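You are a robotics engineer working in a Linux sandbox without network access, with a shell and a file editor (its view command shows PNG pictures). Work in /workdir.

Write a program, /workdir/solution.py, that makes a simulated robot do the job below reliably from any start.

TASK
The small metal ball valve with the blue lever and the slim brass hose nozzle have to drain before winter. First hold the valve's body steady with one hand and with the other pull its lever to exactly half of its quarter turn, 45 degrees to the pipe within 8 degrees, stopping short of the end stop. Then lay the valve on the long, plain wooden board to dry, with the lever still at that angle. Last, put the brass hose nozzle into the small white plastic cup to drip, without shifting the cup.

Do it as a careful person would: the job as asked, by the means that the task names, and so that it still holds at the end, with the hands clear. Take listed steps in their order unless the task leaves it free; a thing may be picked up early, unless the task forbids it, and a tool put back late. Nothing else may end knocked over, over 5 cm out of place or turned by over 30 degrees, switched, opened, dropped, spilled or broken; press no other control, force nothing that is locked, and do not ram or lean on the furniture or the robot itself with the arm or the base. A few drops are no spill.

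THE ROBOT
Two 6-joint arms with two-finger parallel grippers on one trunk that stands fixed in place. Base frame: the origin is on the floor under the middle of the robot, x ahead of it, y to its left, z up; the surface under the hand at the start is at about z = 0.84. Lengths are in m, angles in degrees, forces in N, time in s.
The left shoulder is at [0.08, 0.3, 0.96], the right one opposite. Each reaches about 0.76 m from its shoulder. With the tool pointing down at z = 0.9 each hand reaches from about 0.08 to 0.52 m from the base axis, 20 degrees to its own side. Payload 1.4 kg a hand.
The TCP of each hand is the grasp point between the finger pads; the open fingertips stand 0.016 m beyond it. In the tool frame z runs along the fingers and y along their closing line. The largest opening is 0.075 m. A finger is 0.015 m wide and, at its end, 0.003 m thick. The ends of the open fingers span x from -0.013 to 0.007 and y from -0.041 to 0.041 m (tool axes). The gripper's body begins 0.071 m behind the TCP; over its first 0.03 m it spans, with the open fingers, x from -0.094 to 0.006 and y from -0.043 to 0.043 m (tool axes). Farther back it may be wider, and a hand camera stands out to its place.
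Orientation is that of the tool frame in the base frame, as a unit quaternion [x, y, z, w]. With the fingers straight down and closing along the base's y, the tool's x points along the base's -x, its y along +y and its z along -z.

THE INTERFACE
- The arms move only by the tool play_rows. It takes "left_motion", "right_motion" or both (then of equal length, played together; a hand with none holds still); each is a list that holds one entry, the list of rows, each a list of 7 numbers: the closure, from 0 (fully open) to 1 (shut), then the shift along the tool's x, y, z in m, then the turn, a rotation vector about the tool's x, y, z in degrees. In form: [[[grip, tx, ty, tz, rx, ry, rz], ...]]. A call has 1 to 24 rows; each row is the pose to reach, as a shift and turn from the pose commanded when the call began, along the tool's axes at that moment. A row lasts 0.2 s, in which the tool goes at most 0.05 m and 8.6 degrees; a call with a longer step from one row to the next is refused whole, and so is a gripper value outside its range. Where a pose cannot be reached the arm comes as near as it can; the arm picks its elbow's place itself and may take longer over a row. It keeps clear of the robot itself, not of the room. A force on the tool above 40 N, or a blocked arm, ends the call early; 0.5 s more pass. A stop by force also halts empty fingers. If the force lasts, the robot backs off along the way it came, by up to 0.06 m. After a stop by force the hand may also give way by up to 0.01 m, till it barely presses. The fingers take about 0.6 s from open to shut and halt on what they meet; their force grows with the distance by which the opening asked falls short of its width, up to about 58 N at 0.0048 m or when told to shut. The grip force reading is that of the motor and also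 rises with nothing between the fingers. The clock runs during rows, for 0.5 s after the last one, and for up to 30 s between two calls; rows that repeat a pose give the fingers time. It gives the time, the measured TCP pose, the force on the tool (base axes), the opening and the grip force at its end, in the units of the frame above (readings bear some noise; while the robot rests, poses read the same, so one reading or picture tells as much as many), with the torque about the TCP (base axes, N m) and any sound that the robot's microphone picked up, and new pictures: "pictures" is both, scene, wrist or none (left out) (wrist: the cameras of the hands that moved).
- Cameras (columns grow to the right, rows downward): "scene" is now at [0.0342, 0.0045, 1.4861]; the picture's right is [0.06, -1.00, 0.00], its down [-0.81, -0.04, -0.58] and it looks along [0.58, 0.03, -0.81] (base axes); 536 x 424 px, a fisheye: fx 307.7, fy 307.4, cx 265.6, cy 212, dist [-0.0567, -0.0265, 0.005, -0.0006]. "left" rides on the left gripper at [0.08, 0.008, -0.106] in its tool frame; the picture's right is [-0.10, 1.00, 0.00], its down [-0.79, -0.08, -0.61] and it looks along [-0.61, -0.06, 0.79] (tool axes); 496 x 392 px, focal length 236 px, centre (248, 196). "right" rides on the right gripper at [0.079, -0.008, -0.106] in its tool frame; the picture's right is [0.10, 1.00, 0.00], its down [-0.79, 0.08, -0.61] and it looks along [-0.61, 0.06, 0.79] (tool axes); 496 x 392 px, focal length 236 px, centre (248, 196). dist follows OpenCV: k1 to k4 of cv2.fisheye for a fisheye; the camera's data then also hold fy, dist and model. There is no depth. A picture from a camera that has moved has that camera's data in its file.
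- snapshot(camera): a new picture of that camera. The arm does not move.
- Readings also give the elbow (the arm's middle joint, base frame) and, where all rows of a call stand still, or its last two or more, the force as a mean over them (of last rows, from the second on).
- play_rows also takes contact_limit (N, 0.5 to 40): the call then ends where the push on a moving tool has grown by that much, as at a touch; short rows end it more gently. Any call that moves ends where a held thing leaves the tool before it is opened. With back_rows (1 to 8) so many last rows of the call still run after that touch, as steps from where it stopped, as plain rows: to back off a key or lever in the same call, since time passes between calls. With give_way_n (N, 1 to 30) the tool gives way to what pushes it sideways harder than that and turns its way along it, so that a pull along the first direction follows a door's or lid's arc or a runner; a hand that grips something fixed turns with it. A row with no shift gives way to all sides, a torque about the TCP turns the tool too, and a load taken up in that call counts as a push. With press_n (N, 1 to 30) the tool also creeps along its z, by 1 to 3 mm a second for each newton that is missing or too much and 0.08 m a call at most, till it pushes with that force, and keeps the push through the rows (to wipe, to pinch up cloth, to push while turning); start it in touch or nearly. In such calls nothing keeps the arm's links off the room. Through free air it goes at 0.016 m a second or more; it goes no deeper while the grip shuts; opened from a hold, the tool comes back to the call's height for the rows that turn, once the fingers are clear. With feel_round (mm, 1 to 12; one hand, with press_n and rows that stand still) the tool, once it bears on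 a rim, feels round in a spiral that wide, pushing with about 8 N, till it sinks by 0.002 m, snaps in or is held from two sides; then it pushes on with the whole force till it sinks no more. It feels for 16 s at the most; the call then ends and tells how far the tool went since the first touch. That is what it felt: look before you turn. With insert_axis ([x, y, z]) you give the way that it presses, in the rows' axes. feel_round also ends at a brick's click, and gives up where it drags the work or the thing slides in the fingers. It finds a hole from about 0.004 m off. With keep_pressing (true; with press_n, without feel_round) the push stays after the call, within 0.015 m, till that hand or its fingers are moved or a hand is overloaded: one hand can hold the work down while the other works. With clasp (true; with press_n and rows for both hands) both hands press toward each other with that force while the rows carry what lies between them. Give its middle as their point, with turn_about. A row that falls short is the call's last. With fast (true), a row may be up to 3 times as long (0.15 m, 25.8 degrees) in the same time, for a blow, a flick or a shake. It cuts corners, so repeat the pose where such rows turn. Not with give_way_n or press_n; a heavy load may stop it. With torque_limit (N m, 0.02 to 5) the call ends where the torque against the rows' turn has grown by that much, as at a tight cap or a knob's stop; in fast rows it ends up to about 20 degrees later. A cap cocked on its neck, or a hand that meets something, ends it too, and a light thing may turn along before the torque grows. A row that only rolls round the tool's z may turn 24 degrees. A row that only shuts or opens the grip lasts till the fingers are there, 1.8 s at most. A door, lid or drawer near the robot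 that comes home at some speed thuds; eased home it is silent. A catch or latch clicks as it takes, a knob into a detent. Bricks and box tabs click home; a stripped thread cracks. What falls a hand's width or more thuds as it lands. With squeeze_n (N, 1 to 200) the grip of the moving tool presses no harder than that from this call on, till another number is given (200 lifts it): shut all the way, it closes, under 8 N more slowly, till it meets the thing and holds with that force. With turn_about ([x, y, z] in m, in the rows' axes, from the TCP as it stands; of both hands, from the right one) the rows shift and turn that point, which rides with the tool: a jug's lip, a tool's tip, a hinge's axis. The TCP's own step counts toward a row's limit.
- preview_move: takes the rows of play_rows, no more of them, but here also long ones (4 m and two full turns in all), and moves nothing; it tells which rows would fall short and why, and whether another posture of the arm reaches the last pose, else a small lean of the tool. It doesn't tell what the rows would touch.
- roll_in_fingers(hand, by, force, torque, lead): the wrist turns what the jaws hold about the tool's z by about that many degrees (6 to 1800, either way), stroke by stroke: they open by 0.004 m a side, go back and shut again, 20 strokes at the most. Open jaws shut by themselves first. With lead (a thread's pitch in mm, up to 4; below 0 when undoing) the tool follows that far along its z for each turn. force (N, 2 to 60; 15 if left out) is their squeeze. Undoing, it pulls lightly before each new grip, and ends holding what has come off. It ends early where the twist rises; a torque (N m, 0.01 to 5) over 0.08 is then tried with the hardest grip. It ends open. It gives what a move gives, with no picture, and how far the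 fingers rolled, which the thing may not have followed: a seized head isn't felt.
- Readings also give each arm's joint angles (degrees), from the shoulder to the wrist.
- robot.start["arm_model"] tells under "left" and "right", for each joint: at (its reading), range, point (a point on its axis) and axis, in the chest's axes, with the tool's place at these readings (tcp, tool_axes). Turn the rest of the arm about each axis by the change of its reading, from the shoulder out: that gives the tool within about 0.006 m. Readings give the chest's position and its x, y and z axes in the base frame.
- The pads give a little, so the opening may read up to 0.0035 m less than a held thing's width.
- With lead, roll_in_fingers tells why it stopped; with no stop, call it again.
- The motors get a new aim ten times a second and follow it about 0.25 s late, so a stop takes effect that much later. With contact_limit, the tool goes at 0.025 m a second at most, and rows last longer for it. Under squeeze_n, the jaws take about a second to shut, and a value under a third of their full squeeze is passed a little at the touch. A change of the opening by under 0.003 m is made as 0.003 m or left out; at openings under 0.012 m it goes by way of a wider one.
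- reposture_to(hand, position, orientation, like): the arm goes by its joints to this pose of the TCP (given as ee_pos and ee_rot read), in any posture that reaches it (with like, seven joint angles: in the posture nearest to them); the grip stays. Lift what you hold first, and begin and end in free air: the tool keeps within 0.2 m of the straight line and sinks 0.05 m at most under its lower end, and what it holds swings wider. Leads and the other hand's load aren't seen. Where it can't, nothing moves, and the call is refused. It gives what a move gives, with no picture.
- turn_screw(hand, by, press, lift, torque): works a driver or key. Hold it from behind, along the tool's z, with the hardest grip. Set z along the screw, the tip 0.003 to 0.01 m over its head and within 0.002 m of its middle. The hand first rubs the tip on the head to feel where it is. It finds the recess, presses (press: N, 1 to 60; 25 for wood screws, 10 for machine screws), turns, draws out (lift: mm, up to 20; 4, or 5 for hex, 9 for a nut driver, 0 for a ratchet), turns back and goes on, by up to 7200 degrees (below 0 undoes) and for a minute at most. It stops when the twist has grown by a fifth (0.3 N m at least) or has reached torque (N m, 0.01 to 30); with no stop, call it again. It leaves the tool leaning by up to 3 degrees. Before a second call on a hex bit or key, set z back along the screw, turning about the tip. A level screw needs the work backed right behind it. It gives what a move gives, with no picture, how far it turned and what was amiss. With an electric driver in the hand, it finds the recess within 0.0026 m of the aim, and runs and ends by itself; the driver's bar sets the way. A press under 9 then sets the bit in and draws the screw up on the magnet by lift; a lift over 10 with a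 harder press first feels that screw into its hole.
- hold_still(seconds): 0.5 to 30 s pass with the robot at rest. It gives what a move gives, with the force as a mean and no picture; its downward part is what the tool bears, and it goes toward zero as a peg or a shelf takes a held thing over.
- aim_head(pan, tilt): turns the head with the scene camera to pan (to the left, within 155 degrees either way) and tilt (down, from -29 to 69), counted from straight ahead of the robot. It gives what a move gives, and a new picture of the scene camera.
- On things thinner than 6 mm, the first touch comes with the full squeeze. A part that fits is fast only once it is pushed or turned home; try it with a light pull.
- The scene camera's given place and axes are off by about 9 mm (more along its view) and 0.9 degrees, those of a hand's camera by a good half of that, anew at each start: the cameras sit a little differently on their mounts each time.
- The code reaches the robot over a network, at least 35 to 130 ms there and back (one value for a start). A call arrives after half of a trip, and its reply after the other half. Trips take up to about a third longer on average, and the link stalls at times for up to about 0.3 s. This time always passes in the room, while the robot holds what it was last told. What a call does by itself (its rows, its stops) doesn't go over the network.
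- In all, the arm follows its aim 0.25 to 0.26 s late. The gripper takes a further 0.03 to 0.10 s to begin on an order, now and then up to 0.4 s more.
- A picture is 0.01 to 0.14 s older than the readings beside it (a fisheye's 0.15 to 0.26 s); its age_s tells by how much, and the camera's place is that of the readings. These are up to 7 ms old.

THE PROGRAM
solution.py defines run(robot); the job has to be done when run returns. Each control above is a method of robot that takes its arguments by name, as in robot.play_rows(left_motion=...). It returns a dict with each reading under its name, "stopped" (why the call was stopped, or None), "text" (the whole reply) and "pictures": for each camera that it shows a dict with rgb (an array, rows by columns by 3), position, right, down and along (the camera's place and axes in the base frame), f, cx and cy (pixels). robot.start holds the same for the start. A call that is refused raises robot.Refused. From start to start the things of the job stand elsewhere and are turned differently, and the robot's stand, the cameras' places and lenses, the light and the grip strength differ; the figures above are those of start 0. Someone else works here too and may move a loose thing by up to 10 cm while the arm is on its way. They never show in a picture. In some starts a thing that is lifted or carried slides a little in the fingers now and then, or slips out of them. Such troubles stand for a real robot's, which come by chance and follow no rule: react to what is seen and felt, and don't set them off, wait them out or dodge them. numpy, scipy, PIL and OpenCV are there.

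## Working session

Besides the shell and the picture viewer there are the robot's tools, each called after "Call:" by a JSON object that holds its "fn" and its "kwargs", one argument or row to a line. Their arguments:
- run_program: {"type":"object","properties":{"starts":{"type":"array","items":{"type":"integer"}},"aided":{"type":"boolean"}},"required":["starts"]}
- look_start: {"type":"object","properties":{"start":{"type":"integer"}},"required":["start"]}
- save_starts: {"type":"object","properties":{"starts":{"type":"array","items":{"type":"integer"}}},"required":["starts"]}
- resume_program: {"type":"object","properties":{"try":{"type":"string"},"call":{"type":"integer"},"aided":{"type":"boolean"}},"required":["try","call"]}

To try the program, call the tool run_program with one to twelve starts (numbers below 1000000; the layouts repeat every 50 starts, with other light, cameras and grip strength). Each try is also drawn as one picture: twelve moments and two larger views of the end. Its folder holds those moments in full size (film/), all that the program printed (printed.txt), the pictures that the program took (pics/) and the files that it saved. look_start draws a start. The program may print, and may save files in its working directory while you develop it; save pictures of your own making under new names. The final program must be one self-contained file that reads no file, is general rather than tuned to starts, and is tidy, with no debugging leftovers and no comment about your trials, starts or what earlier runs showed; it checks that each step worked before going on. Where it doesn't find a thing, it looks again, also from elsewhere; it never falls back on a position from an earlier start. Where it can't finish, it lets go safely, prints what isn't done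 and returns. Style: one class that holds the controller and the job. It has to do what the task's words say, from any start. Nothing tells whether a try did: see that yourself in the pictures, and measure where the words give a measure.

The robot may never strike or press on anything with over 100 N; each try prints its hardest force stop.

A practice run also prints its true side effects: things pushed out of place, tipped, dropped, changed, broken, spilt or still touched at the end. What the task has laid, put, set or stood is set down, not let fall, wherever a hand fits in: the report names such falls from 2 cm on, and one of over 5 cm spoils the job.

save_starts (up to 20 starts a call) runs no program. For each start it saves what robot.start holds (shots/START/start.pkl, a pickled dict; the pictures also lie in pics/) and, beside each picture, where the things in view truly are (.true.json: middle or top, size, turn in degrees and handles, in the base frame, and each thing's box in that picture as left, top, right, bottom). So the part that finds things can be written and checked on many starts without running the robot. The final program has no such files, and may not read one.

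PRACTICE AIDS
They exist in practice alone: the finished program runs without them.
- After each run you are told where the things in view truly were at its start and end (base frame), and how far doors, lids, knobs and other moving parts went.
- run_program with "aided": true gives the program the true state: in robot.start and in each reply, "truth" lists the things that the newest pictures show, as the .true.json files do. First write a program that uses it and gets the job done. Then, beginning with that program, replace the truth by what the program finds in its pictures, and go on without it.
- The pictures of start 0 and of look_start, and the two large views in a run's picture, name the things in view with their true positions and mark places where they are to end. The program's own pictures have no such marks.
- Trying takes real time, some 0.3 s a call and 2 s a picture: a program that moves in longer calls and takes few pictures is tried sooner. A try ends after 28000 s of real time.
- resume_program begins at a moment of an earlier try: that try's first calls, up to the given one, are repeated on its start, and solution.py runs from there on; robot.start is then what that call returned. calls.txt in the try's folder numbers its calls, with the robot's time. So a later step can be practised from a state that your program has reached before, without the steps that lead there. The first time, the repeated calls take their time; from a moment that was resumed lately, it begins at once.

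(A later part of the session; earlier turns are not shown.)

```bash
cd /workdir && cat src/d_arm.py
```

```text
# ---------------------------------------------------------------- arm and hand

LIMITS = np.array([[-140, 140], [-88, 118], [2, 175], [-88, 88], [-88, 88], [-118, 118]])
UPPER_ARM, FOREARM, WRIST, CRANK = 0.264, 0.2522, 0.074, 13.75
FLANGE = np.array([0.044, 0, 0.1663])
FINGERTIPS = np.array([[0.0049, -0.0396, 0.016], [0.0049, 0.0396, 0.016]])
WIDEST = 0.075


def shoulder(hand):
    return np.array([0.06, 0.3 * SIDE[hand], 0.96])


def joints_for(hand, poses):
    """Joint angles for tool poses, and the reach that is left over."""
    x, z = poses[..., :3, 0], poses[..., :3, 2]
    wrist = apply(poses, -FLANGE) - shoulder(hand)
    azimuth = np.radians(bearing(wrist))
    out = np.stack([np.cos(azimuth), np.sin(azimuth), 0 * azimuth], -1)
    swing = np.arcsin((z * np.cross([0, 0, 1], out)).sum(-1).clip(-1, 1))
    pitch = np.arctan2((z * out).sum(-1), z[..., 2]) % (2 * np.pi)
    ahead = norm(wrist[..., :2], axis=-1) - 0.02 - WRIST * np.sin(pitch)
    above = wrist[..., 2] - WRIST * np.cos(pitch)
    span = np.hypot(ahead, above)
    bend = np.arccos(((span ** 2 - UPPER_ARM ** 2 - FOREARM ** 2) / (2 * UPPER_ARM * FOREARM)).clip(-1, 1))
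    lift = np.arctan2(ahead, above) - np.arctan2(FOREARM * np.sin(bend), UPPER_ARM + FOREARM * np.cos(bend))
    elbow = bend + np.radians(CRANK)
    unrolled = out * np.cos(pitch)[..., None] - np.sin(pitch)[..., None] * [0, 0, 1]
    roll = np.arctan2((x * np.cross(z, unrolled)).sum(-1), (x * unrolled).sum(-1))
    angles = np.stack([azimuth, lift, elbow, pitch - lift - elbow, swing, roll], -1)
    return np.degrees(angles), UPPER_ARM + FOREARM - span


def poses_for(hand, angles):
    azimuth, lift, elbow, nod, swing, roll = angles.T
    return (frame(shoulder(hand)) @ turn("z", azimuth) @ shift(x=0.02) @ turn("y", lift) @ shift(z=UPPER_ARM)
            @ turn("y", elbow - CRANK) @ shift(z=FOREARM) @ turn("y", nod + CRANK) @ shift(z=WRIST)
            @ turn("x", -swing) @ turn("z", roll) @ frame(FLANGE))


def eased(hand, pose):
    """A pose near this one at which the arm is neither stretched nor at the end of a joint."""
    inward = (shoulder(hand) - apply(pose, -FLANGE)) * [1, 1, 0]
    pose = frame(inward / norm(inward) * 1.2 * max(0, 0.008 - joints_for(hand, pose)[1])) @ pose
    angles = joints_for(hand, pose[None])[0].clip(LIMITS[:, 0] + 7, LIMITS[:, 1] - 7)
    return poses_for(hand, angles)[0]


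def hand_parts(opening):
    """Points all over the hand (tool frame): both fingers, the body, the wrist and the camera."""
    finger = np.array([[x, 500 * opening + y, 16 - back]
                       for back in np.linspace(0, 87, 7) for y in (0, 3 + 0.22 * back)
                       for x in np.linspace(-10 - 0.95 * back, 7, 2 + int(back / 20))])
    body = block(np.linspace(-94, 6, 6), np.linspace(-52, 52, 6), (-75, -105))
    wrist = lathe(*((z, 38) for z in range(-250, -120, 30)), sides=10) - [44, 0, 0]
    camera = np.vstack([block((70, 85, 100), (-22, 0, 22), (-128, -97)), block((25, 48), (-10, 10), (-112,))])
    return [part / 1000 for part in (finger, finger * [1, -1, 1], body, wrist, camera)]


def standoff(grasp, back):
    """The hand drawn back from a grasp, and a little up."""
    return shift(z=0.3 * back) @ grasp @ shift(z=-back)


def distance_to(name, pose, points):
    """Distance of points from a box or cylinder around a thing."""
    model = shape(name)
    half = model["corners"].max(0) - model["middle"]
    x, y, z = np.moveaxis(abs(apply(inv(pose), points) - model["middle"]), -1, 0)
    sides = [np.hypot(x, y) - half[0]] if name in ROUND else [x - half[0], y - half[1]]
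    beyond = np.stack([*sides, z - half[2]])
    return norm(beyond.clip(0), axis=0) + beyond.max(0).clip(None, 0)


def strain(room):
    """Cost that is 0 with a full margin (room 1) and grows steeply as the margin runs out."""
    return (1 - room).clip(0) ** 2 + 10 * (0.15 - room).clip(0)


def camera_offset(picture, camera):
    """How far a hand's camera sits from its given place, judged by the dark tips of the open fingers.

    None where they do not stand out against a bright ground.
    """
    across = []
    for u, v in project(picture, apply(inv(camera), FINGERTIPS)).round().astype(int):
        patch = picture["lab"][v - 22:v + 45, u - 40:u + 41, 0]
        ground = np.median(patch[:10])
        patch = cv2.resize(patch, None, fx=4, fy=4, interpolation=cv2.INTER_CUBIC)
        dark, _ = ndimage.label(patch < ground / 2 + 7.5)
        rows, columns = np.nonzero(dark == np.bincount(dark[-8:].ravel(), minlength=2)[1:].argmax() + 1)
        if ground < 55 or not len(rows) or rows.min() < 8:
            return None
        apex = columns[rows < rows.min() + 8].mean() + 0.5
        right, down = apex / 4 + u - 40 - picture["cx"], rows.min() / 4 + v - 22 - picture["cy"]
        ray = camera[:3, :3] @ [right, down, picture["f"]]
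        across.append(np.eye(3) - np.outer(ray, ray) / (ray @ ray))
    place = np.linalg.solve(sum(across), sum(a @ tip for a, tip in zip(across, FINGERTIPS)))
    offset = place - camera[:3, 3]
    return offset if norm(offset) < 0.02 and norm(across[0] @ (FINGERTIPS[0] - place)) < 0.0015 else None
```

```bash
cd /workdir && sed -n 1,420p src/e_job.py
```

```text
# ---------------------------------------------------------------- the job

LEVER_GOAL = 45
PINCH = shift(0.032, 0, 0.06) @ tool(0, -64)       # the hand on the lever, in the lever's frame
SWEEP = np.array([*turn("z", (10, -25, -63)) @ PINCH, *turn("z", (0, -LEVER_GOAL)) @ PINCH @ shift(z=-0.065)])
SURE = {"valve": 0.36, "board": 0.42, "nozzle": 0.32, "cup": 0.46}
DETOUR = 3.0                                       # cost of setting a thing down to take it anew
HOPELESS = 30.0


class Job:
    """Controller and job. A step that goes wrong raises RuntimeError and is tried again."""

    def __init__(self, robot):
        self.robot, self.reading = robot, robot.start
        self.closure = dict.fromkeys(SIDE, 0.0)
        self.mount = {hand: inv(self.pose(hand)) @ camera_pose(robot.start["pictures"][hand]) for hand in SIDE}
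        self.mount_error = dict.fromkeys(SIDE, np.zeros(3))
        self.head_error = np.zeros(3)                  # how far the head camera misplaces things
        self.first_overview = self.overview = None     # the head camera's pictures of the table
        self.things = {}                               # name -> pose of what stands free
        self.load = None                               # the grasp by which a thing is held
        self.failed_grasps = []
        self.false_leads = {name: [] for name in SURE}
        self.entry_costs = {}
        self.lever = 0

    # ------------------------------------------------------------ moving

    def pose(self, hand):
        axes = Rotation.from_quat(self.reading[hand + "_ee_rot"]).as_matrix()
        return frame(self.reading[hand + "_ee_pos"], axes)

    def width(self, hand):
        return self.reading[hand + "_gripper_width"]

    def holds(self, hand):
        return self.load is not None and self.load.hand == hand

    def gap(self, hand, goal):
        """How far the hand is from a pose; 3 degrees count as a centimetre."""
        miss = inv(self.pose(hand)) @ goal
        return max(norm(miss[:3, 3]), norm(rotation_vector(miss)) / 300)

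    def note(self, reading):
        self.reading = reading
        if self.load and self.width(self.load.hand) < self.load.width - 0.005:
            raise RuntimeError(f"the {self.load.name} slipped")
        if reading["stopped"]:
            raise RuntimeError(f"a move was stopped: {reading['stopped']}")

    def play(self, hand, path):
        """Plays one row for each pose. Rows count from the measured pose, which makes up for the sag."""
        origin = self.pose(hand)
        for first in range(0, len(path), 24):
            steps = inv(origin) @ path[first:first + 24]
            rows = [[self.closure[hand], *step[:3, 3].tolist(), *rotation_vector(step).tolist()] for step in steps]
            self.note(self.robot.play_rows(**{hand + "_motion": [rows]}))
            origin = origin @ steps[-1]
            if "out of reach" in self.reading["text"] or self.gap(hand, origin) > 0.04:
                return

    def reposture(self, hand, goal):
        """Goes to a near pose by the joints, into the posture that the plans reckon with."""
        azimuth, lift, elbow, nod, swing, roll = joints_for(hand, goal)[0].tolist()
        side = SIDE[hand]
        self.note(self.robot.reposture_to(hand=hand, position=goal[:3, 3].tolist(),
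                                          orientation=Rotation.from_matrix(goal[:3, :3]).as_quat().tolist(),
                                          like=[-side * azimuth, lift, 0, elbow, nod, 90 + side * swing, -side * roll]))

    def glide(self, hand, goal, step=0.015):
        """Moves in a straight line, more slowly where the joints have far to go."""
        start = self.pose(hand)
        change = inv(start) @ goal
        place, rotation = change[:3, 3], rotation_vector(change)
        swing = np.ptp(joints_for(hand, np.array([start, goal]))[0][:, :3], axis=0).max()
        count = int(max(norm(place) / step, norm(rotation) / 5, swing / 3)) + 1
        self.play(hand, np.array([start @ from_vectors(place * k, rotation * k)
                                  for k in np.arange(1, count + 1) / count]))

    def settle(self, hand, goal, within=0.002):
        """Glides to a pose and works off what the joints' friction leaves over, asking less as it goes on."""
        for leniency in (1, 1, 1, 1.3, 1.7, 2, 2.5, 3):
            miss = inv(self.pose(hand)) @ goal
            square = norm(rotation_vector(miss)) < 2.5 * leniency
            if square and norm(miss[:3, 3]) < within * leniency:
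                return
            self.glide(hand, self.pose(hand) @ frame(miss[:3, 3]) if square else goal)

    def route(self, hand, goal):
        """Poses on the way to a goal, by the joints, over the lowest arch that keeps clear of everything."""
        start, routes = self.pose(hand), []
        for rise in (0, 0.03, 0.06, 0.1, 0.14):
            top = min(start[2, 3], goal[2, 3]) + rise
            corners = [eased(hand, shift(z=top - end[2, 3]) @ end) for end in (start, goal) if top > end[2, 3] + 0.01]
            angles = joints_for(hand, np.array([start, *corners, goal]))[0]
            path = poses_for(hand, np.vstack([np.linspace(a, b, 80) for a, b in zip(angles, angles[1:])]))
            gone = norm(path[::4, :3, 3] - start[:3, 3], axis=1)
            left = norm(path[::4, :3, 3] - goal[:3, 3], axis=1)
            gaps = self.clearance(hand, path[::4], self.width(hand))
            wanted = np.minimum(gaps[0] + gone / 2, gaps[-1] + left / 2).clip(None, 0.035)
            routes.append(((wanted - gaps).max() + rise / 20, path))
        path = min(routes, key=lambda route: route[0])[1]
        steps = inv(path[:-1]) @ path[1:]
        turns = np.degrees(Rotation.from_matrix(steps[:, :3, :3]).magnitude())
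        pace = 0.022 if self.holds(hand) else 0.032
        rows = np.r_[0, np.cumsum(np.maximum(norm(steps[:, :3, 3], axis=1) / pace, turns / 5.5))]
        shares = np.linspace(0, 1, int(rows[-1] * 1.1) + 4)[1:]
        shares -= np.sin(2 * np.pi * shares) / 25
        return path[np.interp(shares * rows[-1], rows, np.arange(len(path))).round().astype(int)]

    def travel(self, hand, goal):
        """Goes to a pose; where the arm cannot follow the route, it takes a new posture and goes on."""
        for _ in range(3):
            self.play(hand, self.route(hand, goal))
            if self.gap(hand, goal) > 0.03:
                self.reposture(hand, eased(hand, shift(z=0.01) @ self.pose(hand)))
            if self.gap(hand, goal) < 0.03:
                return
        raise RuntimeError(f"the {hand} arm does not get where it should")

    def grip(self, hand, opening):
        self.closure[hand] = float(np.clip(1 - opening / WIDEST, 0, 1))
        self.play(hand, np.array([self.pose(hand)] * 4))

    def park(self, hand):
        """Takes the hand out of the head camera's view; a load stays above the place it came from."""
        home = shift(0.33, 0.36 * SIDE[hand], 1.03) @ tool(0, 10)
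        if self.holds(hand):
            home = eased(hand, shift(z=0.08) @ self.load.origin)
        if self.gap(hand, home) > 0.03:
            self.travel(hand, home)

    def lower(self, goal):
        """Lowers the load to about the hand's goal, until something bears it.

        The joints' friction also halts the hand, so the higher it halts, the longer it is pushed on.
        """
        hand, lag = self.load.hand, 0.0
        height = self.pose(hand)[2, 3] - goal[2, 3]
        while lag < min(0.005 + 1.5 * max(0, height + 0.003), 0.045):
            if height < -0.035:
                raise RuntimeError(f"nothing is there to bear the {self.load.name}")
            step = max(0.005, height / 2)
            self.glide(hand, frame(goal[:3, 3] + [0, 0, height - step], self.pose(hand)[:3, :3]), step=0.004)
            sunk = height - (self.pose(hand)[2, 3] - goal[2, 3])
            height, lag = height - sunk, lag + step - sunk if sunk < 0.6 * step else 0.0
        if height > 0.018:
            raise RuntimeError(f"the {self.load.name} does not come down")

    # ------------------------------------------------------------ seeing

    def model(self, name):
        return shape(name, self.lever if name == "valve" else 0)

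    def middle(self, name, pose):
        return apply(pose, self.model(name)["middle"])

    def look(self, camera, subject=None):
        """A new picture, with the hands blanked out, and their load unless it is the subject."""
        picture = prepare(self.robot.snapshot(camera=camera)["pictures"][camera])
        if camera in SIDE:
            picture["tool"] = picture["pose"] @ inv(self.mount[camera])
            picture["pose"] = picture["tool"] @ frame(self.mount_error[camera]) @ self.mount[camera]
            front = np.array([[7, 0, 15], [7, 2, 15], [7, 0, -70], [7, 30, -70]]) / 1000
            front[:, 1] += self.width(camera) / 2
            covers = [apply(picture["tool"], front * [1, side, 1]) for side in (-1, 1)]
        else:
            picture["pose"][:3, 3] -= self.head_error
            covers = [apply(self.pose(hand), part) for hand in SIDE for part in hand_parts(self.width(hand))]
        if self.load and self.load.name != subject:
            covers.append(apply(self.pose(self.load.hand) @ self.load.hold, self.model(self.load.name)["corners"]))
        for cover in covers:
            pixels = project(picture, apply(inv(picture["pose"]), cover)).round().astype(np.int32)
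            cv2.fillConvexPoly(picture["free"], cv2.convexHull(pixels), 0)
        return picture

    def calibrate(self):
        """Finds each hand camera's true place from where it sees the fingertips, in two pictures that agree."""
        for hand, side in SIDE.items():
            offsets, self.closure[hand] = [], 0.0
            for y, heading, tilt in ((0.22, 20, 10), (0.17, 25, 12), (0.25, 0, 15), (0.12, 30, 15), (0.2, 0, 35)):
                self.travel(hand, shift(0.4, y * side, 1.01) @ tool(-heading * side, tilt))
                offset = camera_offset(self.look(hand), self.mount[hand])
                if offset is None:
                    continue
                offsets.append(offset)
                agreeing = [other for other in offsets if norm(other - offset) < 0.0015]
                self.mount_error[hand] = np.median(agreeing if len(agreeing) > 1 else offsets, axis=0)
                if len(agreeing) > 1:
                    break
            self.park(hand)

    def support(self, name, x, y):
        """Height of what bears a thing at this place."""
        if name not in ("valve", "nozzle") or "board" not in self.things:
            return TABLE + 0 * x
        inside = distance_to("board", self.things["board"], shift(x, y, TABLE + 0.01)[..., :3, 3]) < 0
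        return np.where(inside, BOARD_TOP, TABLE)

    def rests(self, name, upset=False):
        """The ways in which a thing may rest at the origin: upright, or upset."""
        if upset:
            return [turn("z", yaw) @ way for way in fallen(name, self.lever) for yaw in range(0, 360, 15)]
        return list(turn("z", {"valve": range(0, 360, 15), "board": range(0, 180, 6)}.get(name, [0])))

    def grounded(self, name, seen):
        """The pose at rest that comes nearest to one that was seen."""
        way = max([np.eye(4), *fallen(name, self.lever)], key=lambda way: way[2, :3] @ seen[2, :3])
        axis = 2 if name == "nozzle" and way[2, 2] < 0.5 else 0
        pose = turn("z", bearing(seen[:3, axis])) @ way
        place = self.middle(name, seen)
        return shift(*(place - self.middle(name, pose))[:2], self.support(name, *place[:2])) @ pose

    def overviews(self):
        """Pictures of the table from the head, aimed straight ahead and then elsewhere."""
        for hand in SIDE:
            self.park(hand)
        self.note(self.robot.aim_head(pan=0, tilt=42))
        self.overview = self.look("scene")
        self.first_overview = self.first_overview or self.overview
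        yield self.overview
        for side in SIDE.values():
            self.note(self.robot.aim_head(pan=14 * side, tilt=36 - 6 * side))
            yield self.look("scene")

    def spot(self, picture, name):
        """Best match and pose of a thing anywhere in a picture of the head's."""
        model, leads, known = self.model(name), self.false_leads[name], self.things.get(name)
        score, pose = search_table(discounted(picture, name, leads), model, self.rests(name), self.support)
        rival, other = 0.0, None
        if name in ("board", "cup"):  # they do not get far
            if known is not None and norm((pose - known)[:2, 3]) > 0.13:
                rival, other = search(picture, model, known @ turn("z", range(-30, 31, 6)), 0.1, FLAT)
                rival *= 1.3
        elif picture is self.overview and score < 1.3 * SURE[name]:  # what is upset shows as a change
            altered = discounted(only_changes(picture, self.first_overview), name, leads)
            rival, other = search_table(altered, model, self.rests(name, upset=True), self.support)
            rival *= 0.9
        return (rival, other) if rival > score else (score, pose)

    def inspect(self, name, former):
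        """Whether a hand's camera finds a thing: where the head saw it, where it was, or behind the cup."""
        places = [self.middle(name, pose) for pose in (self.things[name], former) if pose is not None]
        if name in ("valve", "nozzle") and "cup" in self.things:
            places.append(self.things["cup"][:3, 3] * [1.1, 1.1, 1] + [0, 0, 0.015])
        places = [place for k, place in enumerate(places) if all(norm(place - other) > 0.04 for other in places[:k])]
        for views in zip(*(self.choose_views(name, place) for place in places)):
            for place, (hand, pose) in zip(places, views):
                self.closure[hand] = 0.0
                self.travel(hand, pose)
                score, seen = self.seek(self.look(hand), name, place, 0.065)
                self.park(hand)
                if score > 0.42:
                    self.things[name] = self.grounded(name, seen)
                    return True
        self.false_leads[name].append(places[0])
        return False

    def survey(self, *names):
        """Finds things on the table. What the head is not sure of, or sees upset, a hand looks at."""
        self.entry_costs.clear()
        former = dict(self.things)
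        belief = {name: 0.0 for name in names if not self.load or name != self.load.name}
        for picture in self.overviews():
            for name in [name for name in belief if belief[name] < SURE[name]]:
                score, pose = self.spot(picture, name)
                if score >= belief[name]:
                    belief[name], self.things[name] = score, self.grounded(name, pose)
            if all(belief[name] >= SURE[name] for name in belief):
                break
        for name in belief:
            doubtful = belief[name] < SURE[name] or self.things[name][2, 2] < 0.5 or self.false_leads[name]
            if doubtful and not self.load and self.inspect(name, former.get(name)):
                self.false_leads[name].clear()
            elif belief[name] < 0.6 * SURE[name]:
                raise RuntimeError(f"the {name} is not in sight")

    def fit(self, picture, name, guesses, reach, spread=LOOSE):
        """Best match and pose of a thing near a guess, or near any of several."""
        guesses = np.reshape(guesses, (-1, 4, 4))
        ray = self.middle(name, guesses[0]) - picture["pose"][:3, 3]
        depth = min(0.7 * reach, 0.025) / norm(ray)
        depths = np.linspace(-depth, depth, 2 * int(10 * depth) + 3)[:, None] * ray
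        guesses = (frame(depths)[:, None] @ guesses).reshape(-1, 4, 4)
        return search(picture, self.model(name), guesses, reach, spread, min(5 + len(guesses) // 5, 20), ray)

    def sight(self, picture, name, guesses, reach=0.015, spread=LOOSE, least=0.28):
        """Pose of a thing that has to show near a guess."""
        score, pose = self.fit(picture, name, guesses, reach, spread)
        if score < least:
            raise RuntimeError(f"the {name} is not where it was")
        return pose

    def seek(self, picture, name, place, reach):
        """Best match and pose of a thing that rests in any way near a place."""
        x, y = place[:2]
        places = shift(x, y, self.support(name, x, y) + np.array([-0.014, 0, 0.014]))
        rests = places[:, None] @ (self.rests(name) + self.rests(name, upset=True))
        return search(picture, self.model(name), rests.reshape(-1, 4, 4), reach, (0.01, 0.01, 0.008, 4, 4, 8), 20)

    def find(self, hand, name):
        """Pose of a thing near its known place, from a hand's camera. It may rest otherwise than thought."""
        picture, known = self.look(hand), self.things[name]
        score, pose = self.fit(picture, name, known, 0.055)
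        if score < 0.55:
            rival, other = self.seek(picture, name, self.middle(name, known), 0.04)
            if 0.9 * rival > score:
                score, pose = rival, other
        if score < 0.35:
            self.false_leads[name].append(self.middle(name, known))
            raise RuntimeError(f"the {name} is not where it was")
        self.false_leads[name].clear()
        return pose

    def relocate(self, name, seen):
        """Puts a thing's place right. A small correction goes for all that the head camera has placed."""
        pose = self.grounded(name, seen)
        change = (self.middle(name, pose) - self.middle(name, self.things[name])) * [1, 1, 0]
        if norm(self.head_error - change) < 0.035 and pose[2, :3] @ self.things[name][2, :3] > 0.9:
            self.head_error = self.head_error - change
            self.things = {other: frame(change) @ place for other, place in self.things.items()}
        self.things[name] = pose

    def confirm_cup(self):
        """Makes sure with the head camera that nobody has moved the cup."""
        score, pose = self.spot(self.look("scene"), "cup")
        if score > SURE["cup"] and norm((pose - self.things["cup"])[:2, 3]) > 0.025:
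            raise RuntimeError("the cup is not where it was")

    def nozzle_in_cup(self):
        """Whether the head camera sees brass in the cup's mouth."""
        self.survey("cup")
        picture = self.overview
        mouth = np.vstack([lathe((66, radius)) for radius in range(4, 28, 3)]) / 1000
        pixels = project(picture, apply(inv(picture["pose"]) @ self.things["cup"], mouth))
        return (sample(picture["colour"]["nozzle"], pixels) > 0.3).mean() > 0.06

    # ------------------------------------------------------------ planning

    def clearance(self, hand, poses, opening, skip=()):
        """Least distance, at each pose, of the hand and its load from the table and the things."""
        cloud = np.vstack(hand_parts(opening))
        if self.holds(hand):
            cloud = np.vstack([cloud, apply(self.load.hold, self.model(self.load.name)["points"][::25])])
        points = apply(poses, cloud)
        heights = points[..., 2] - TABLE
        if skip:  # the fingers have to come near the table to take or leave a thing
            heights = heights + 0.02 * (norm(cloud, axis=1) < 0.085)
        gaps = [distance_to(name, pose, points) for name, pose in self.things.items() if name not in skip]
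        return np.minimum.reduce([heights, *gaps]).min(-1)

    def burden(self, hand, moves, opening, skip=(), skew=np.eye(4)):
        """Cost of each sequence of poses, by how near it comes to the arm's limits and to things.

        The skew takes true poses to those that the arm has to be asked for.
        """
        angles, spare = joints_for(hand, skew @ moves)
        room = np.minimum(angles - LIMITS[:, 0], LIMITS[:, 1] - angles)
        room[..., 3::2] *= np.cos(np.radians(angles[..., 4:5])).clip(0.4)  # a swung wrist needs more of these
        cost = strain(room.min((-2, -1)) / 13) + strain(spare.min(-1) / 0.02 - 0.15)
        usable = cost < 8
        if usable.any():
            cost[usable] += 2 * strain(self.clearance(hand, moves[usable], opening, skip).min(-1) / 0.025)
        return np.where(usable, cost, cost + HOPELESS)

    def choose_views(self, name, place):
        """Two hands and poses for seeing a place from above, past the other things and from different sides."""
        side, slant, roll = grid(range(0, 360, 20), (20, 35, 50), range(0, 360, 30))
        aim = np.array([0, -0.05, 0.24])
        cameras = frame(place) @ tool(side, slant) @ turn("z", roll) @ frame(-aim)
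        rays = apply(cameras, np.linspace(0.3, 0.85, 8)[:, None] * aim)
        hidden = sum(strain(distance_to(other, pose, rays).min(-1) / 0.03)
                     for other, pose in self.things.items() if other not in (name, "board"))
        poses = np.array([cameras @ inv(self.mount[hand]) for hand in SIDE])
        cost = np.array([self.burden(hand, each[:, None], WIDEST) for hand, each in zip(SIDE, poses)])
        cost += hidden + slant / 50 + abs(wrap(roll - 90)) / 300
        for _ in range(2):
            by, k = np.unravel_index(cost.argmin(), cost.shape)
            yield list(SIDE)[by], poses[by, k]
            cost += 2 * (norm((cameras - cameras[k])[:, :3, 3], axis=1) < 0.12)

    def valve_grasps(self, valve, opening):
        """Grasps of the valve's hexagons, the holds once the jaws have squared it up, and their costs."""
        roll = np.degrees(np.arctan2(valve[2, 1], valve[2, 2]))
        flat = np.clip(60 * round(roll / 60), -120, 60)
        bank = np.clip(roll - flat, -30, 30)
        end, slant, tilt = grid((-1, 1), range(-35, 36, 5), range(16, 53, 4))
        places = shift(0.031 * end, 0, 0.021 + abs(bank) / 6000)
        grasps = valve @ rolled(bank - roll) @ places @ tool(90 + 90 * end + slant, tilt)
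        holds = inv(rolled(-flat) @ places @ tool(90 + 90 * end, tilt))
        cost = (slant / 30) ** 4 + abs(slant) / 100 + ((tilt - 38) / 40) ** 2
        if opening < WIDEST:
            cost = 4 * cost + 0.3
        if self.lever > 10:  # the lever stands in the way of these
            cost += HOPELESS * ((end > 0) | (abs(slant) > 20))
        return grasps, holds, rolled(flat), cost, np.where(end < 0, 0, DETOUR)

    def nozzle_grasps(self, hand, nozzle, opening):
        """Grasps of the standing or lying nozzle, the holds that they give, and their costs."""
        if nozzle[2, 2] > 0.5:
            along, tilt, heading = grid([0.063], range(30, 71, 5), range(-90, 91, 10))
            squared = grasps = frame(nozzle[:3, 3]) @ shift(z=along) @ tool(heading, tilt)
            rest, cost = np.eye(4), ((tilt - 50) / 40) ** 2 + 15 * (WIDEST - opening)
        else:
            along, tilt, heading, slant, bank = grid((0.009, 0.025, 0.04, 0.058), range(-35, 56, 10), (0, 180),
                                                     range(-45, 46, 15), range(-24, 25, 8))
            axis = (nozzle @ shift(z=along))[:, :3, 3]
            banked = frame(axis) @ turn("z", bearing(nozzle[:3, 2])) @ turn("x", bank)
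            tips = block((-0.013, 0.007), (-opening / 2 - 0.003, opening / 2 + 0.003), [0.016])
            turned = tool(heading + slant, tilt)
            rise = self.support("nozzle", *axis.T[:2]) + 0.001 - apply(banked @ turned, tips)[..., 2].min(-1)
            raised = banked @ shift(z=rise / np.cos(np.radians(bank)))
            squared, grasps, rest = raised @ tool(heading, tilt), raised @ turned, fallen("nozzle", 0)[0]
            bite = -apply(inv(banked) @ grasps, tips)[..., 2].min(-1)
            width = np.where(along < 0.02, 0.029, 0.022) / np.cos(np.radians(slant)) + abs(slant) / 2500
            cost = ((tilt.clip(0) / 60) ** 2 + (slant / 35) ** 2 + ((along - 0.035) / 0.05) ** 2
                    + 3 * strain(bite / 0.008 - 0.1) + 2 * strain((opening - width) / 0.03))
```

```bash
cd /workdir && sed -n 420,820p src/e_job.py
```

```text
                    + 3 * strain(bite / 0.008 - 0.1) + 2 * strain((opening - width) / 0.03))
        holds = inv(squared) @ nozzle
        slopes = np.degrees(np.arctan2(-holds[:, 0, 2], -holds[:, 2, 2])).round() * (along > 0.05)
        for slope in slopes[(slopes > 0) & (slopes < 85)]:
            if (hand, slope) not in self.entry_costs:
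                self.entry_costs[hand, slope] = self.choose_entry(hand, inv(shift(z=0.063) @ tool(0, slope)))[0]
        onward = np.array([self.entry_costs.get((hand, slope), np.inf) for slope in slopes])
        return grasps, holds, rest, cost, onward.clip(None, DETOUR)

    def choose_grasp(self, name, pose, **sights):
        """The best grasp of a thing at this pose, given where a hand sees it. If direct, the job can go on from it."""
        options = []
        choices = product(["right"], (WIDEST, 0.052)) if name == "valve" else product(SIDE, (WIDEST, 0.052, 0.04))
        for hand, opening in choices:
            found = self.valve_grasps(pose, opening) if name == "valve" else self.nozzle_grasps(hand, pose, opening)
            grasps, holds, rest, cost, onward = found
            moves = np.stack([grasps, standoff(grasps, 0.055), shift(z=0.025) @ grasps], 1)
            cost += onward + self.burden(hand, moves, opening, (name,), sights.get(hand, pose) @ inv(pose))
            cost += sum(1.5 * (norm((grasps - failed) * [1, 1, 1, 8], axis=(1, 2)) < 0.35)
                        for by, failed in self.failed_grasps if by == hand)
            k = cost.argmin()
            options.append(SimpleNamespace(name=name, hand=hand, cost=cost[k], pose=inv(pose) @ grasps[k],
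                                           opening=opening, hold=holds[k], rest=rest, direct=onward[k] < DETOUR))
        return min(options, key=lambda option: option.cost)

    def choose_nudge(self):
        """Cost, and first and last pose (valve's frame), of the push that best frees the valve for a grasp."""
        valve, options = self.things["valve"], []
        for end, side, stroke in product((-1, 1), (-1, 1), (0.028, 0.042)):
            heading, tilt = grid(range(0, 360, 10), (36, 42, 48))
            ahead = tool(heading, 90)[:, :3, 2]
            hands = frame(-0.003 * ahead) @ tool(heading, tilt)
            contact = 0.018 + 0.008 * abs(ahead[:, 1])
            paths = np.stack([shift(0.033 * end, side * (contact + gap), 0.023) @ hands
                              for gap in (0.013, -stroke)], 1)
            moves = valve @ np.concatenate([paths, shift(z=0.05) @ paths[:, :1]], 1)
            cost = self.burden("right", moves, 0, skip=("valve",))
            cost += HOPELESS * ((side * ahead[:, 1] > 0.2) | (end * ahead[:, 0] > 0.4))
            pivot = shift(x=-0.015 * end)
            turned = valve @ pivot @ turn("z", -end * side * np.degrees(np.arctan(stroke / 0.048))) @ inv(pivot)
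            room = min(distance_to(name, pose, apply(turned, self.model("valve")["corners"])).min()
                       for name, pose in self.things.items() if name != "valve")
            later = 1.5 + strain(room / 0.02) + self.choose_grasp("valve", turned).cost
            options.append((cost.min() + later, paths[cost.argmin()]))
        return min(options, key=lambda option: option[0])

    def choose_entry(self, hand, hold):
        """Cost and the hand's poses (above, inside; cup's frame) for standing the nozzle in the cup."""
        heading, lean = grid(range(-90, 91, 10), range(-15, 16, 5))
        ahead = turn("z", -bearing(inv(hold)[:3, 2]))
        above, inside = (shift(z=z) @ turn("z", heading) @ shift(x=-slope / 3000) @ turn("y", slope) @ ahead @ inv(hold)
                         for z, slope in ((0.086, lean), (0.005, np.maximum(lean, 0.4 * lean))))
        cup = frame(self.things["cup"][:3, 3])
        moves = np.stack([shift(z=0.025) @ cup @ above, cup @ inside], 1)
        cost = self.burden(hand, moves, 0.035, skip=("cup", "nozzle")) + (lean / 15) ** 2
        k = cost.argmin()
        return cost[k], above[k], inside[k]

    def choose_spot(self):
        """A pose on bare table for the load, from which it can be taken well."""
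        load, picture = self.load, self.overview
        x, y = grid(np.arange(0.4, 0.66, 0.025), np.arange(-0.3, 0.15, 0.03))
        patches = apply(shift(x, y, TABLE), block(*[np.linspace(-0.05, 0.05, 7)] * 2, [0]))
        colours = sample(picture["lab"], project(picture, apply(inv(picture["pose"]), patches)))
        odd = norm(colours - np.median(colours, axis=(0, 1)), axis=-1) > 20
        ground = 2 * odd.mean(1) + 10 * (colours[..., 0] < 45).mean(1)
        index, yaw = grid(np.flatnonzero(ground < ground.min() + 1), range(0, 360, 10))
        spots = shift(x[index], y[index], TABLE) @ turn("z", yaw) @ load.rest
        puts = self.put(spots)
        moves = np.stack([puts, shift(z=0.05) @ puts, puts @ shift(z=-0.05)], 1)
        room = np.min([distance_to(name, pose, spots[:, :3, 3]) for name, pose in self.things.items()], 0)
        cost = self.burden(load.hand, moves, 0.045, skip=(load.name,)) + ground[index] + 2 * strain(room / 0.08)
        cost += 2 * norm(puts[:, :3, 3] - self.pose(load.hand)[:3, 3], axis=1)
        best = (np.inf, None)
        for k in np.argsort(cost)[:900]:
            if cost[k] < best[0]:
                best = min(best, (cost[k] + self.choose_grasp(load.name, spots[k]).cost, k))
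        return spots[best[1]]

    def choose_posture(self, hold):
        """Pose in which the right hand holds the valve so that the left can work the lever."""
        random = np.random.default_rng(0)
        leftmost = min(0.12, max(self.things[name][1, 3] for name in ("board", "cup")) - 0.03)
        low, high = np.array([[0.45, -0.15, 0.88, 50, -35, -180], [0.57, leftmost, 1.05, 130, 35, 180]])
        draws = random.uniform(low, high, (4000, 6))
        for narrowing in (0.1, 0.05, 0.03, 0.015, 0):
            poses = frame(draws[:, :3], Rotation.from_euler("ZYX", draws[:, 3:], degrees=True).as_matrix())
            right = poses @ inv(hold)
            room = np.min([norm(draws[:, :2] - self.things[name][:2, 3], axis=1) for name in ("nozzle", "cup")], 0)
            cost = (self.burden("right", np.stack([right, shift(z=0.03) @ right], 1), self.width("right"))
                    + self.burden("left", shift(z=-0.015) @ poses[:, None] @ SWEEP, 0.04)
                    + strain(room / 0.15) + 4 * draws[:, 2] - 3 * draws[:, 0])
            draws = np.repeat(draws[np.argsort(cost)[:10]], 40, axis=0)
            draws = (draws + narrowing * (high - low) * random.normal(size=draws.shape)).clip(low, high)
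        return poses[cost.argmin()]

    def choose_rest(self):
        """Pose for the valve on the board's middle line that leaves room to fetch the nozzle."""
        options, yaw = [], np.arange(0, 360, 10)
        for along in (0, -0.03, 0.03, -0.05, 0.05):
            rests = self.things["board"] @ shift(along, 0, BOARD_TOP - TABLE) @ turn("z", yaw) @ self.load.rest
            puts = self.put(rests)
            moves = np.stack([puts, shift(z=0.06) @ puts, puts @ shift(z=-0.05)], 1)
            cost = self.burden("right", moves, 0.045, skip=("board",)) + 0.3 * np.sin(np.radians(yaw)) ** 2
            self.things["valve"] = rests[cost.argmin()]
            self.entry_costs.clear()
            later = min(self.choose_grasp("nozzle", self.things["nozzle"]).cost, 10)
            options.append((cost.min() + later + 6 * abs(along), self.things.pop("valve")))
        return min(options, key=lambda option: option[0])[1]

    # ------------------------------------------------------------ taking and setting down

    def check_hold(self):
        """Measures how the load sits in the fingers, in which it may have sagged or slid."""
        load = self.load
        picture = self.look(load.hand, load.name)
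        guesses = picture["tool"] @ load.hold
        if load.name == "valve":
            sag, roll = grid(range(-8, 33, 8), (0,) if load.rest[2, 2] > 0.9 else (-25, 0, 25))
            guesses = picture["tool"] @ turn("y", sag) @ load.hold @ rolled(roll)
        seen = self.sight(picture, load.name, guesses, 0.008, (0.003, 0.003, 0.005, 4, 4, 4), least=0.15)
        load.hold = inv(picture["tool"]) @ seen

    def put(self, rests):
        """The hand's poses that bring the load to rest; a valve that has sagged much stays askew."""
        load = self.load
        hands = shift(z=load.level) @ rests @ inv(load.hold)
        if load.name != "valve":
            return hands
        eased = hands @ turn("y", (np.degrees(np.arccos(-hands[..., 2, 2])) - 54).clip(0))
        corners = apply(load.hold, self.model("valve")["corners"])
        return shift(z=apply(hands, corners)[..., 2].min(-1) - apply(eased, corners)[..., 2].min(-1)) @ eased

    def nudge(self, path):
        """Turns the valve on the table by pushing one of its ends with the shut fingers."""
        self.closure["right"] = 1.0
        self.travel("right", shift(z=0.06) @ self.things["valve"] @ path[0])
        valve = self.sight(self.look("right"), "valve", self.things["valve"], 0.03)
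        self.settle("right", valve @ path[0], 0.004)
        valve = self.sight(self.look("right"), "valve", valve)
        self.settle("right", valve @ path[0], 0.003)
        self.glide("right", valve @ path[1], step=0.004)
        self.glide("right", shift(z=0.01) @ valve @ path[0])
        self.glide("right", shift(z=0.06) @ self.pose("right"))

    def take(self, grasp, seen):
        """Closes in on a thing by sight, grips it and lifts it."""
        name, hand = grasp.name, grasp.hand
        self.failed_grasps.append((hand, self.things[name] @ grasp.pose))
        self.closure[hand] = 1 - grasp.opening / WIDEST
        self.travel(hand, standoff(seen @ grasp.pose, 0.05))
        for back, reach, spread in ((0.025, 0.025, LOOSE), (0, 0.02, NEAR), (0, 0.012, NEAR)):
            seen = self.sight(self.look(hand), name, seen, reach, spread, least=0.35)
            self.relocate(name, seen)
            self.settle(hand, seen @ grasp.pose @ shift(z=-back), 0.003)
        if self.gap(hand, seen @ grasp.pose) > 0.025 or norm((self.pose(hand) - seen @ grasp.pose)[:3, 3]) > 0.01:
            raise RuntimeError(f"the hand does not get to the {name}")
        self.grip(hand, 0)
        if not 0.011 < self.width(hand) < 0.031:
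            raise RuntimeError(f"the fingers missed the {name}")
        self.failed_grasps.clear()
        self.load, grasp.origin, grasp.width = grasp, self.pose(hand), self.width(hand)
        grasp.level = self.middle(name, seen)[2] - self.middle(name, self.things.pop(name))[2]
        self.glide(hand, shift(z=0.05) @ self.pose(hand), step=0.008)
        self.check_hold()

    def approach(self, name):
        """Brings a hand near a thing, choosing anew by what it sees there. Returns the grasp and the sight."""
        seen = self.things[name]
        grasp = self.choose_grasp(name, seen)
        for _ in range(3):
            if grasp.cost > HOPELESS:
                break
            hand, goal, self.closure[grasp.hand] = grasp.hand, self.things[name] @ grasp.pose, 0.0
            self.failed_grasps.append((hand, goal))
            self.travel(hand, eased(hand, standoff(goal, 0.085)))
            seen = self.find(hand, name)
            self.failed_grasps.pop()
            self.relocate(name, seen)
            grasp = self.choose_grasp(name, self.things[name], **{hand: seen})
            if grasp.hand != hand:
                self.park(hand)
                seen = self.things[name]
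            elif norm(rotation_vector(inv(goal) @ self.things[name] @ grasp.pose)) < 30:
                break
        return grasp, seen

    def pick(self, name):
        """Takes a thing up, or only turns it where that makes for a much better grasp."""
        grasp, seen = self.approach(name)
        if name == "valve" and grasp.cost > DETOUR + 1.5 and self.things[name][2, 2] > 0.5:
            cost, path = self.choose_nudge()
            if cost < grasp.cost:
                return self.nudge(path)
        if grasp.cost > HOPELESS:
            raise RuntimeError(f"the {name} is out of reach")
        self.take(grasp, seen)

    def fetch(self, name):
        """Gets a thing into a grasp that suits the job, setting it down on the way if need be."""
        for _ in range(5):
            if not self.load:
                self.pick(name)
            if self.load and self.load.direct:
                return
            if self.load:
                spot = self.choose_spot()
                self.carry(spot)
                self.set_down(spot)
            self.survey(name)
        raise RuntimeError(f"no good grasp of the {name} was found")

    def carry(self, rest):
        """Brings the load a little above a pose."""
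        self.travel(self.load.hand, shift(z=0.045) @ self.put(rest))
        self.check_hold()
        self.settle(self.load.hand, shift(z=0.03) @ self.put(rest), 0.006)

    def set_down(self, rest):
        load = self.load
        self.lower(self.put(rest))
        self.things[load.name] = self.pose(load.hand) @ load.hold
        self.let_go(load.hand, 0.024)

    def let_go(self, hand, wider, back=0.05):
        """Opens the fingers, at first just enough for a load to settle between them, and withdraws."""
        width = self.width(hand)
        if self.holds(hand):
            self.load = None
            self.grip(hand, width + 0.005)
        self.grip(hand, width + wider)
        self.glide(hand, eased(hand, shift(z=0.03) @ self.pose(hand) @ shift(z=-back)), step=0.01)

    def recover(self, keep):
        """After a mishap: frees the hands, except (with keep) one that still holds its load well."""
        self.reading = self.robot.hold_still(seconds=0.5)
        if self.load and self.width(self.load.hand) < 0.005:
            name, pose, self.load = self.load.name, self.pose(self.load.hand) @ self.load.hold, None
            self.things[name] = self.grounded(name, pose)
        if self.load:
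            keep = keep and self.width(self.load.hand) > self.load.width - 0.003
            self.load.width = self.width(self.load.hand)
        for hand in SIDE:
            if not self.holds(hand):
                if self.pose(hand)[2, 3] < 1.0 or self.width(hand) < 0.03:
                    self.let_go(hand, max(0, 0.04 - self.width(hand)))
                self.park(hand)
        if self.load and not keep:
            hand, origin = self.load.hand, self.load.origin
            if norm((self.pose(hand) - origin)[:2, 3]) > 0.03:
                self.travel(hand, shift(z=0.05) @ origin)
            self.lower(origin)
            self.let_go(hand, 0.024)

    # ------------------------------------------------------------ the lever

    def read_lever(self, valve):
        """Measures the lever from two sides. Returns the valve's pose."""
        hold, angles = self.load.hold, []
        guesses = shift(z=(-0.024, 0, 0.024))[:, None] @ valve @ inv(hold) @ turn("y", (-8, 0, 10, 20)) @ hold
        for side in (25, 0):
            self.settle("left", valve @ turn("z", -side) @ PINCH @ shift(z=-0.06), 0.008)
            picture = self.look("left", "valve")
            pose = inv(picture["pose"]) @ self.sight(picture, "valve", guesses, 0.03, least=0.3)
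            score, angle, pose = fit_lever(picture, pose)
            if score < 0.45:
                raise RuntimeError("the lever does not show clearly")
            guesses = valve = picture["pose"] @ pose
            angles.append(angle)
            self.lever = round(np.mean(angles))
        return valve

    def present_valve(self):
        """Holds the valve where the left hand can swing the lever, allowing for how it is seen to sit."""
        hold, self.closure["left"] = self.load.hold, 1 - 0.04 / WIDEST
        for bearable in (0.7, 1.5, 3):
            planned = self.choose_posture(hold)
            self.travel("right", planned @ inv(hold))
            self.settle("right", planned @ inv(hold), 0.006)
            self.travel("left", planned @ turn("z", -25) @ PINCH @ shift(z=-0.1))
            valve = self.read_lever(planned)
            if self.burden("left", (valve @ SWEEP)[None], 0.04)[0] < bearable:
                return valve
            hold = inv(self.pose("right")) @ valve
            self.glide("left", eased("left", self.pose("left") @ shift(z=-0.08)))
        raise RuntimeError("the left hand cannot follow the lever")

    def pull_lever(self, valve, lift, slack):
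        """Pinches the lever, swings it about the stem to the goal, and lets go of it."""
        pinch = turn("z", -self.lever) @ shift(z=lift) @ PINCH
        self.settle("left", valve @ pinch @ shift(z=-0.055), 0.006)
        for back in (0.025, 0):
            self.settle("left", valve @ pinch @ shift(z=-back))
            valve = self.sight(self.look("left", "valve"), "valve", valve)
        self.settle("left", valve @ pinch)
        self.grip("left", 0)
        if 0.011 < self.width("left") < 0.017:
            way = LEVER_GOAL - self.lever
            end = way + slack * np.sign(way)
            angles = np.r_[np.linspace(0, end, int(abs(end) / 3) + 2)[1:], end, np.linspace(end, way, 3)]
            self.play("left", valve @ turn("z", -angles) @ inv(valve) @ self.pose("left"))
            self.lever = LEVER_GOAL
        self.grip("left", 0.034)
        self.glide("left", self.pose("left") @ shift(z=-0.055))
        return valve

    def set_lever(self):
        valve, slack = self.present_valve(), 3
        if self.lever <= 4:  # it rests against its stop
            self.lever = 0
        for lift in (0, -0.003, 0.003, -0.005, 0.005):
            wanted = LEVER_GOAL - self.lever
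            if abs(wanted) <= 3:
                break
            valve = self.read_lever(self.pull_lever(valve, lift, slack))
            if abs(LEVER_GOAL - self.lever - wanted) > 1 or abs(wanted) < 10:
                slack = np.clip(slack + (LEVER_GOAL - self.lever) * np.sign(wanted), 1, slack + 4)
        if abs(self.lever - LEVER_GOAL) > 4:
            raise RuntimeError("the lever does not come to its angle")
        self.glide("left", self.pose("left") @ shift(z=-0.04))
        self.park("left")

    # ------------------------------------------------------------ the steps

    def lay_valve(self):
        rest = self.choose_rest()
        self.carry(rest)
        self.set_down(rest)
        self.survey("board", "valve")
        ends = apply(self.things["valve"], block((-0.03, 0.03), (0,), (0.017,))) * [1, 1, 0] + [0, 0, TABLE]
        if any(self.support("valve", *ends[:, :2].T) < BOARD_TOP):
            raise RuntimeError("the valve is not on the board")

    def drain_valve(self):
        self.survey("board", "valve", "nozzle", "cup")
        self.fetch("valve")
        self.set_lever()
        self.lay_valve()

    def stand_nozzle(self):
        hand, cup = self.load.hand, self.things["cup"]
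        above = self.choose_entry(hand, self.load.hold)[1]
        self.travel(hand, eased(hand, shift(z=0.015) @ cup @ frame(-0.055 * above[:3, 2] * [1, 1, 0]) @ above))
        self.check_hold()
        _, above, inside = self.choose_entry(hand, self.load.hold)
        for goal, reach, least in ((shift(z=0.005) @ above, 0.035, 0.35), (above, 0.015, 0.3), (shift(z=0.04) @ inside, 0.012, 0.3)):
            score, seen = self.fit(self.look(hand), "cup", cup, reach, (0.01, 0.01, 0.01, 3, 3, 1))
            if score > least:
                cup = frame(apply(seen, [0, 0, 0.06])) @ shift(z=-0.06)
            else:
                self.confirm_cup()
            self.settle(hand, cup @ goal, 0.004)
            if norm((self.pose(hand) - cup @ goal)[:3, 3]) > 0.014:
                raise RuntimeError("the nozzle does not go into the cup")
        self.lower(cup @ inside)
        self.things["nozzle"] = self.pose(hand) @ self.load.hold
        self.let_go(hand, 0.014, back=0)

    def drain_nozzle(self):
        if not self.load and self.nozzle_in_cup():
            return
        self.survey("nozzle", "cup")
        self.fetch("nozzle")
        self.stand_nozzle()
        if not self.nozzle_in_cup():
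            raise RuntimeError("the nozzle is not in the cup")

    def attempt(self, step):
        """Tries a step until it works. Returns what went wrong if it never does."""
        for number in range(8):
            try:
                return step()
            except (RuntimeError, self.robot.Refused) as error:
                trouble = error
            for _ in range(3):
                with suppress(RuntimeError, self.robot.Refused):
                    self.recover(keep=number % 2 == 0)
                    break
        return trouble

    def run(self):
        steps = {"checking the cameras": self.calibrate,
                 "setting the lever and laying the valve on the board": self.drain_valve,
                 "putting the nozzle into the cup": self.drain_nozzle}
        for number, step in enumerate(steps.values()):
            trouble = self.attempt(step)
            if trouble:
                print(f"Not done: {'; '.join(list(steps)[number:])} ({trouble}).")
                return
        print("Done.")


def run(robot):
    Job(robot).run()
```

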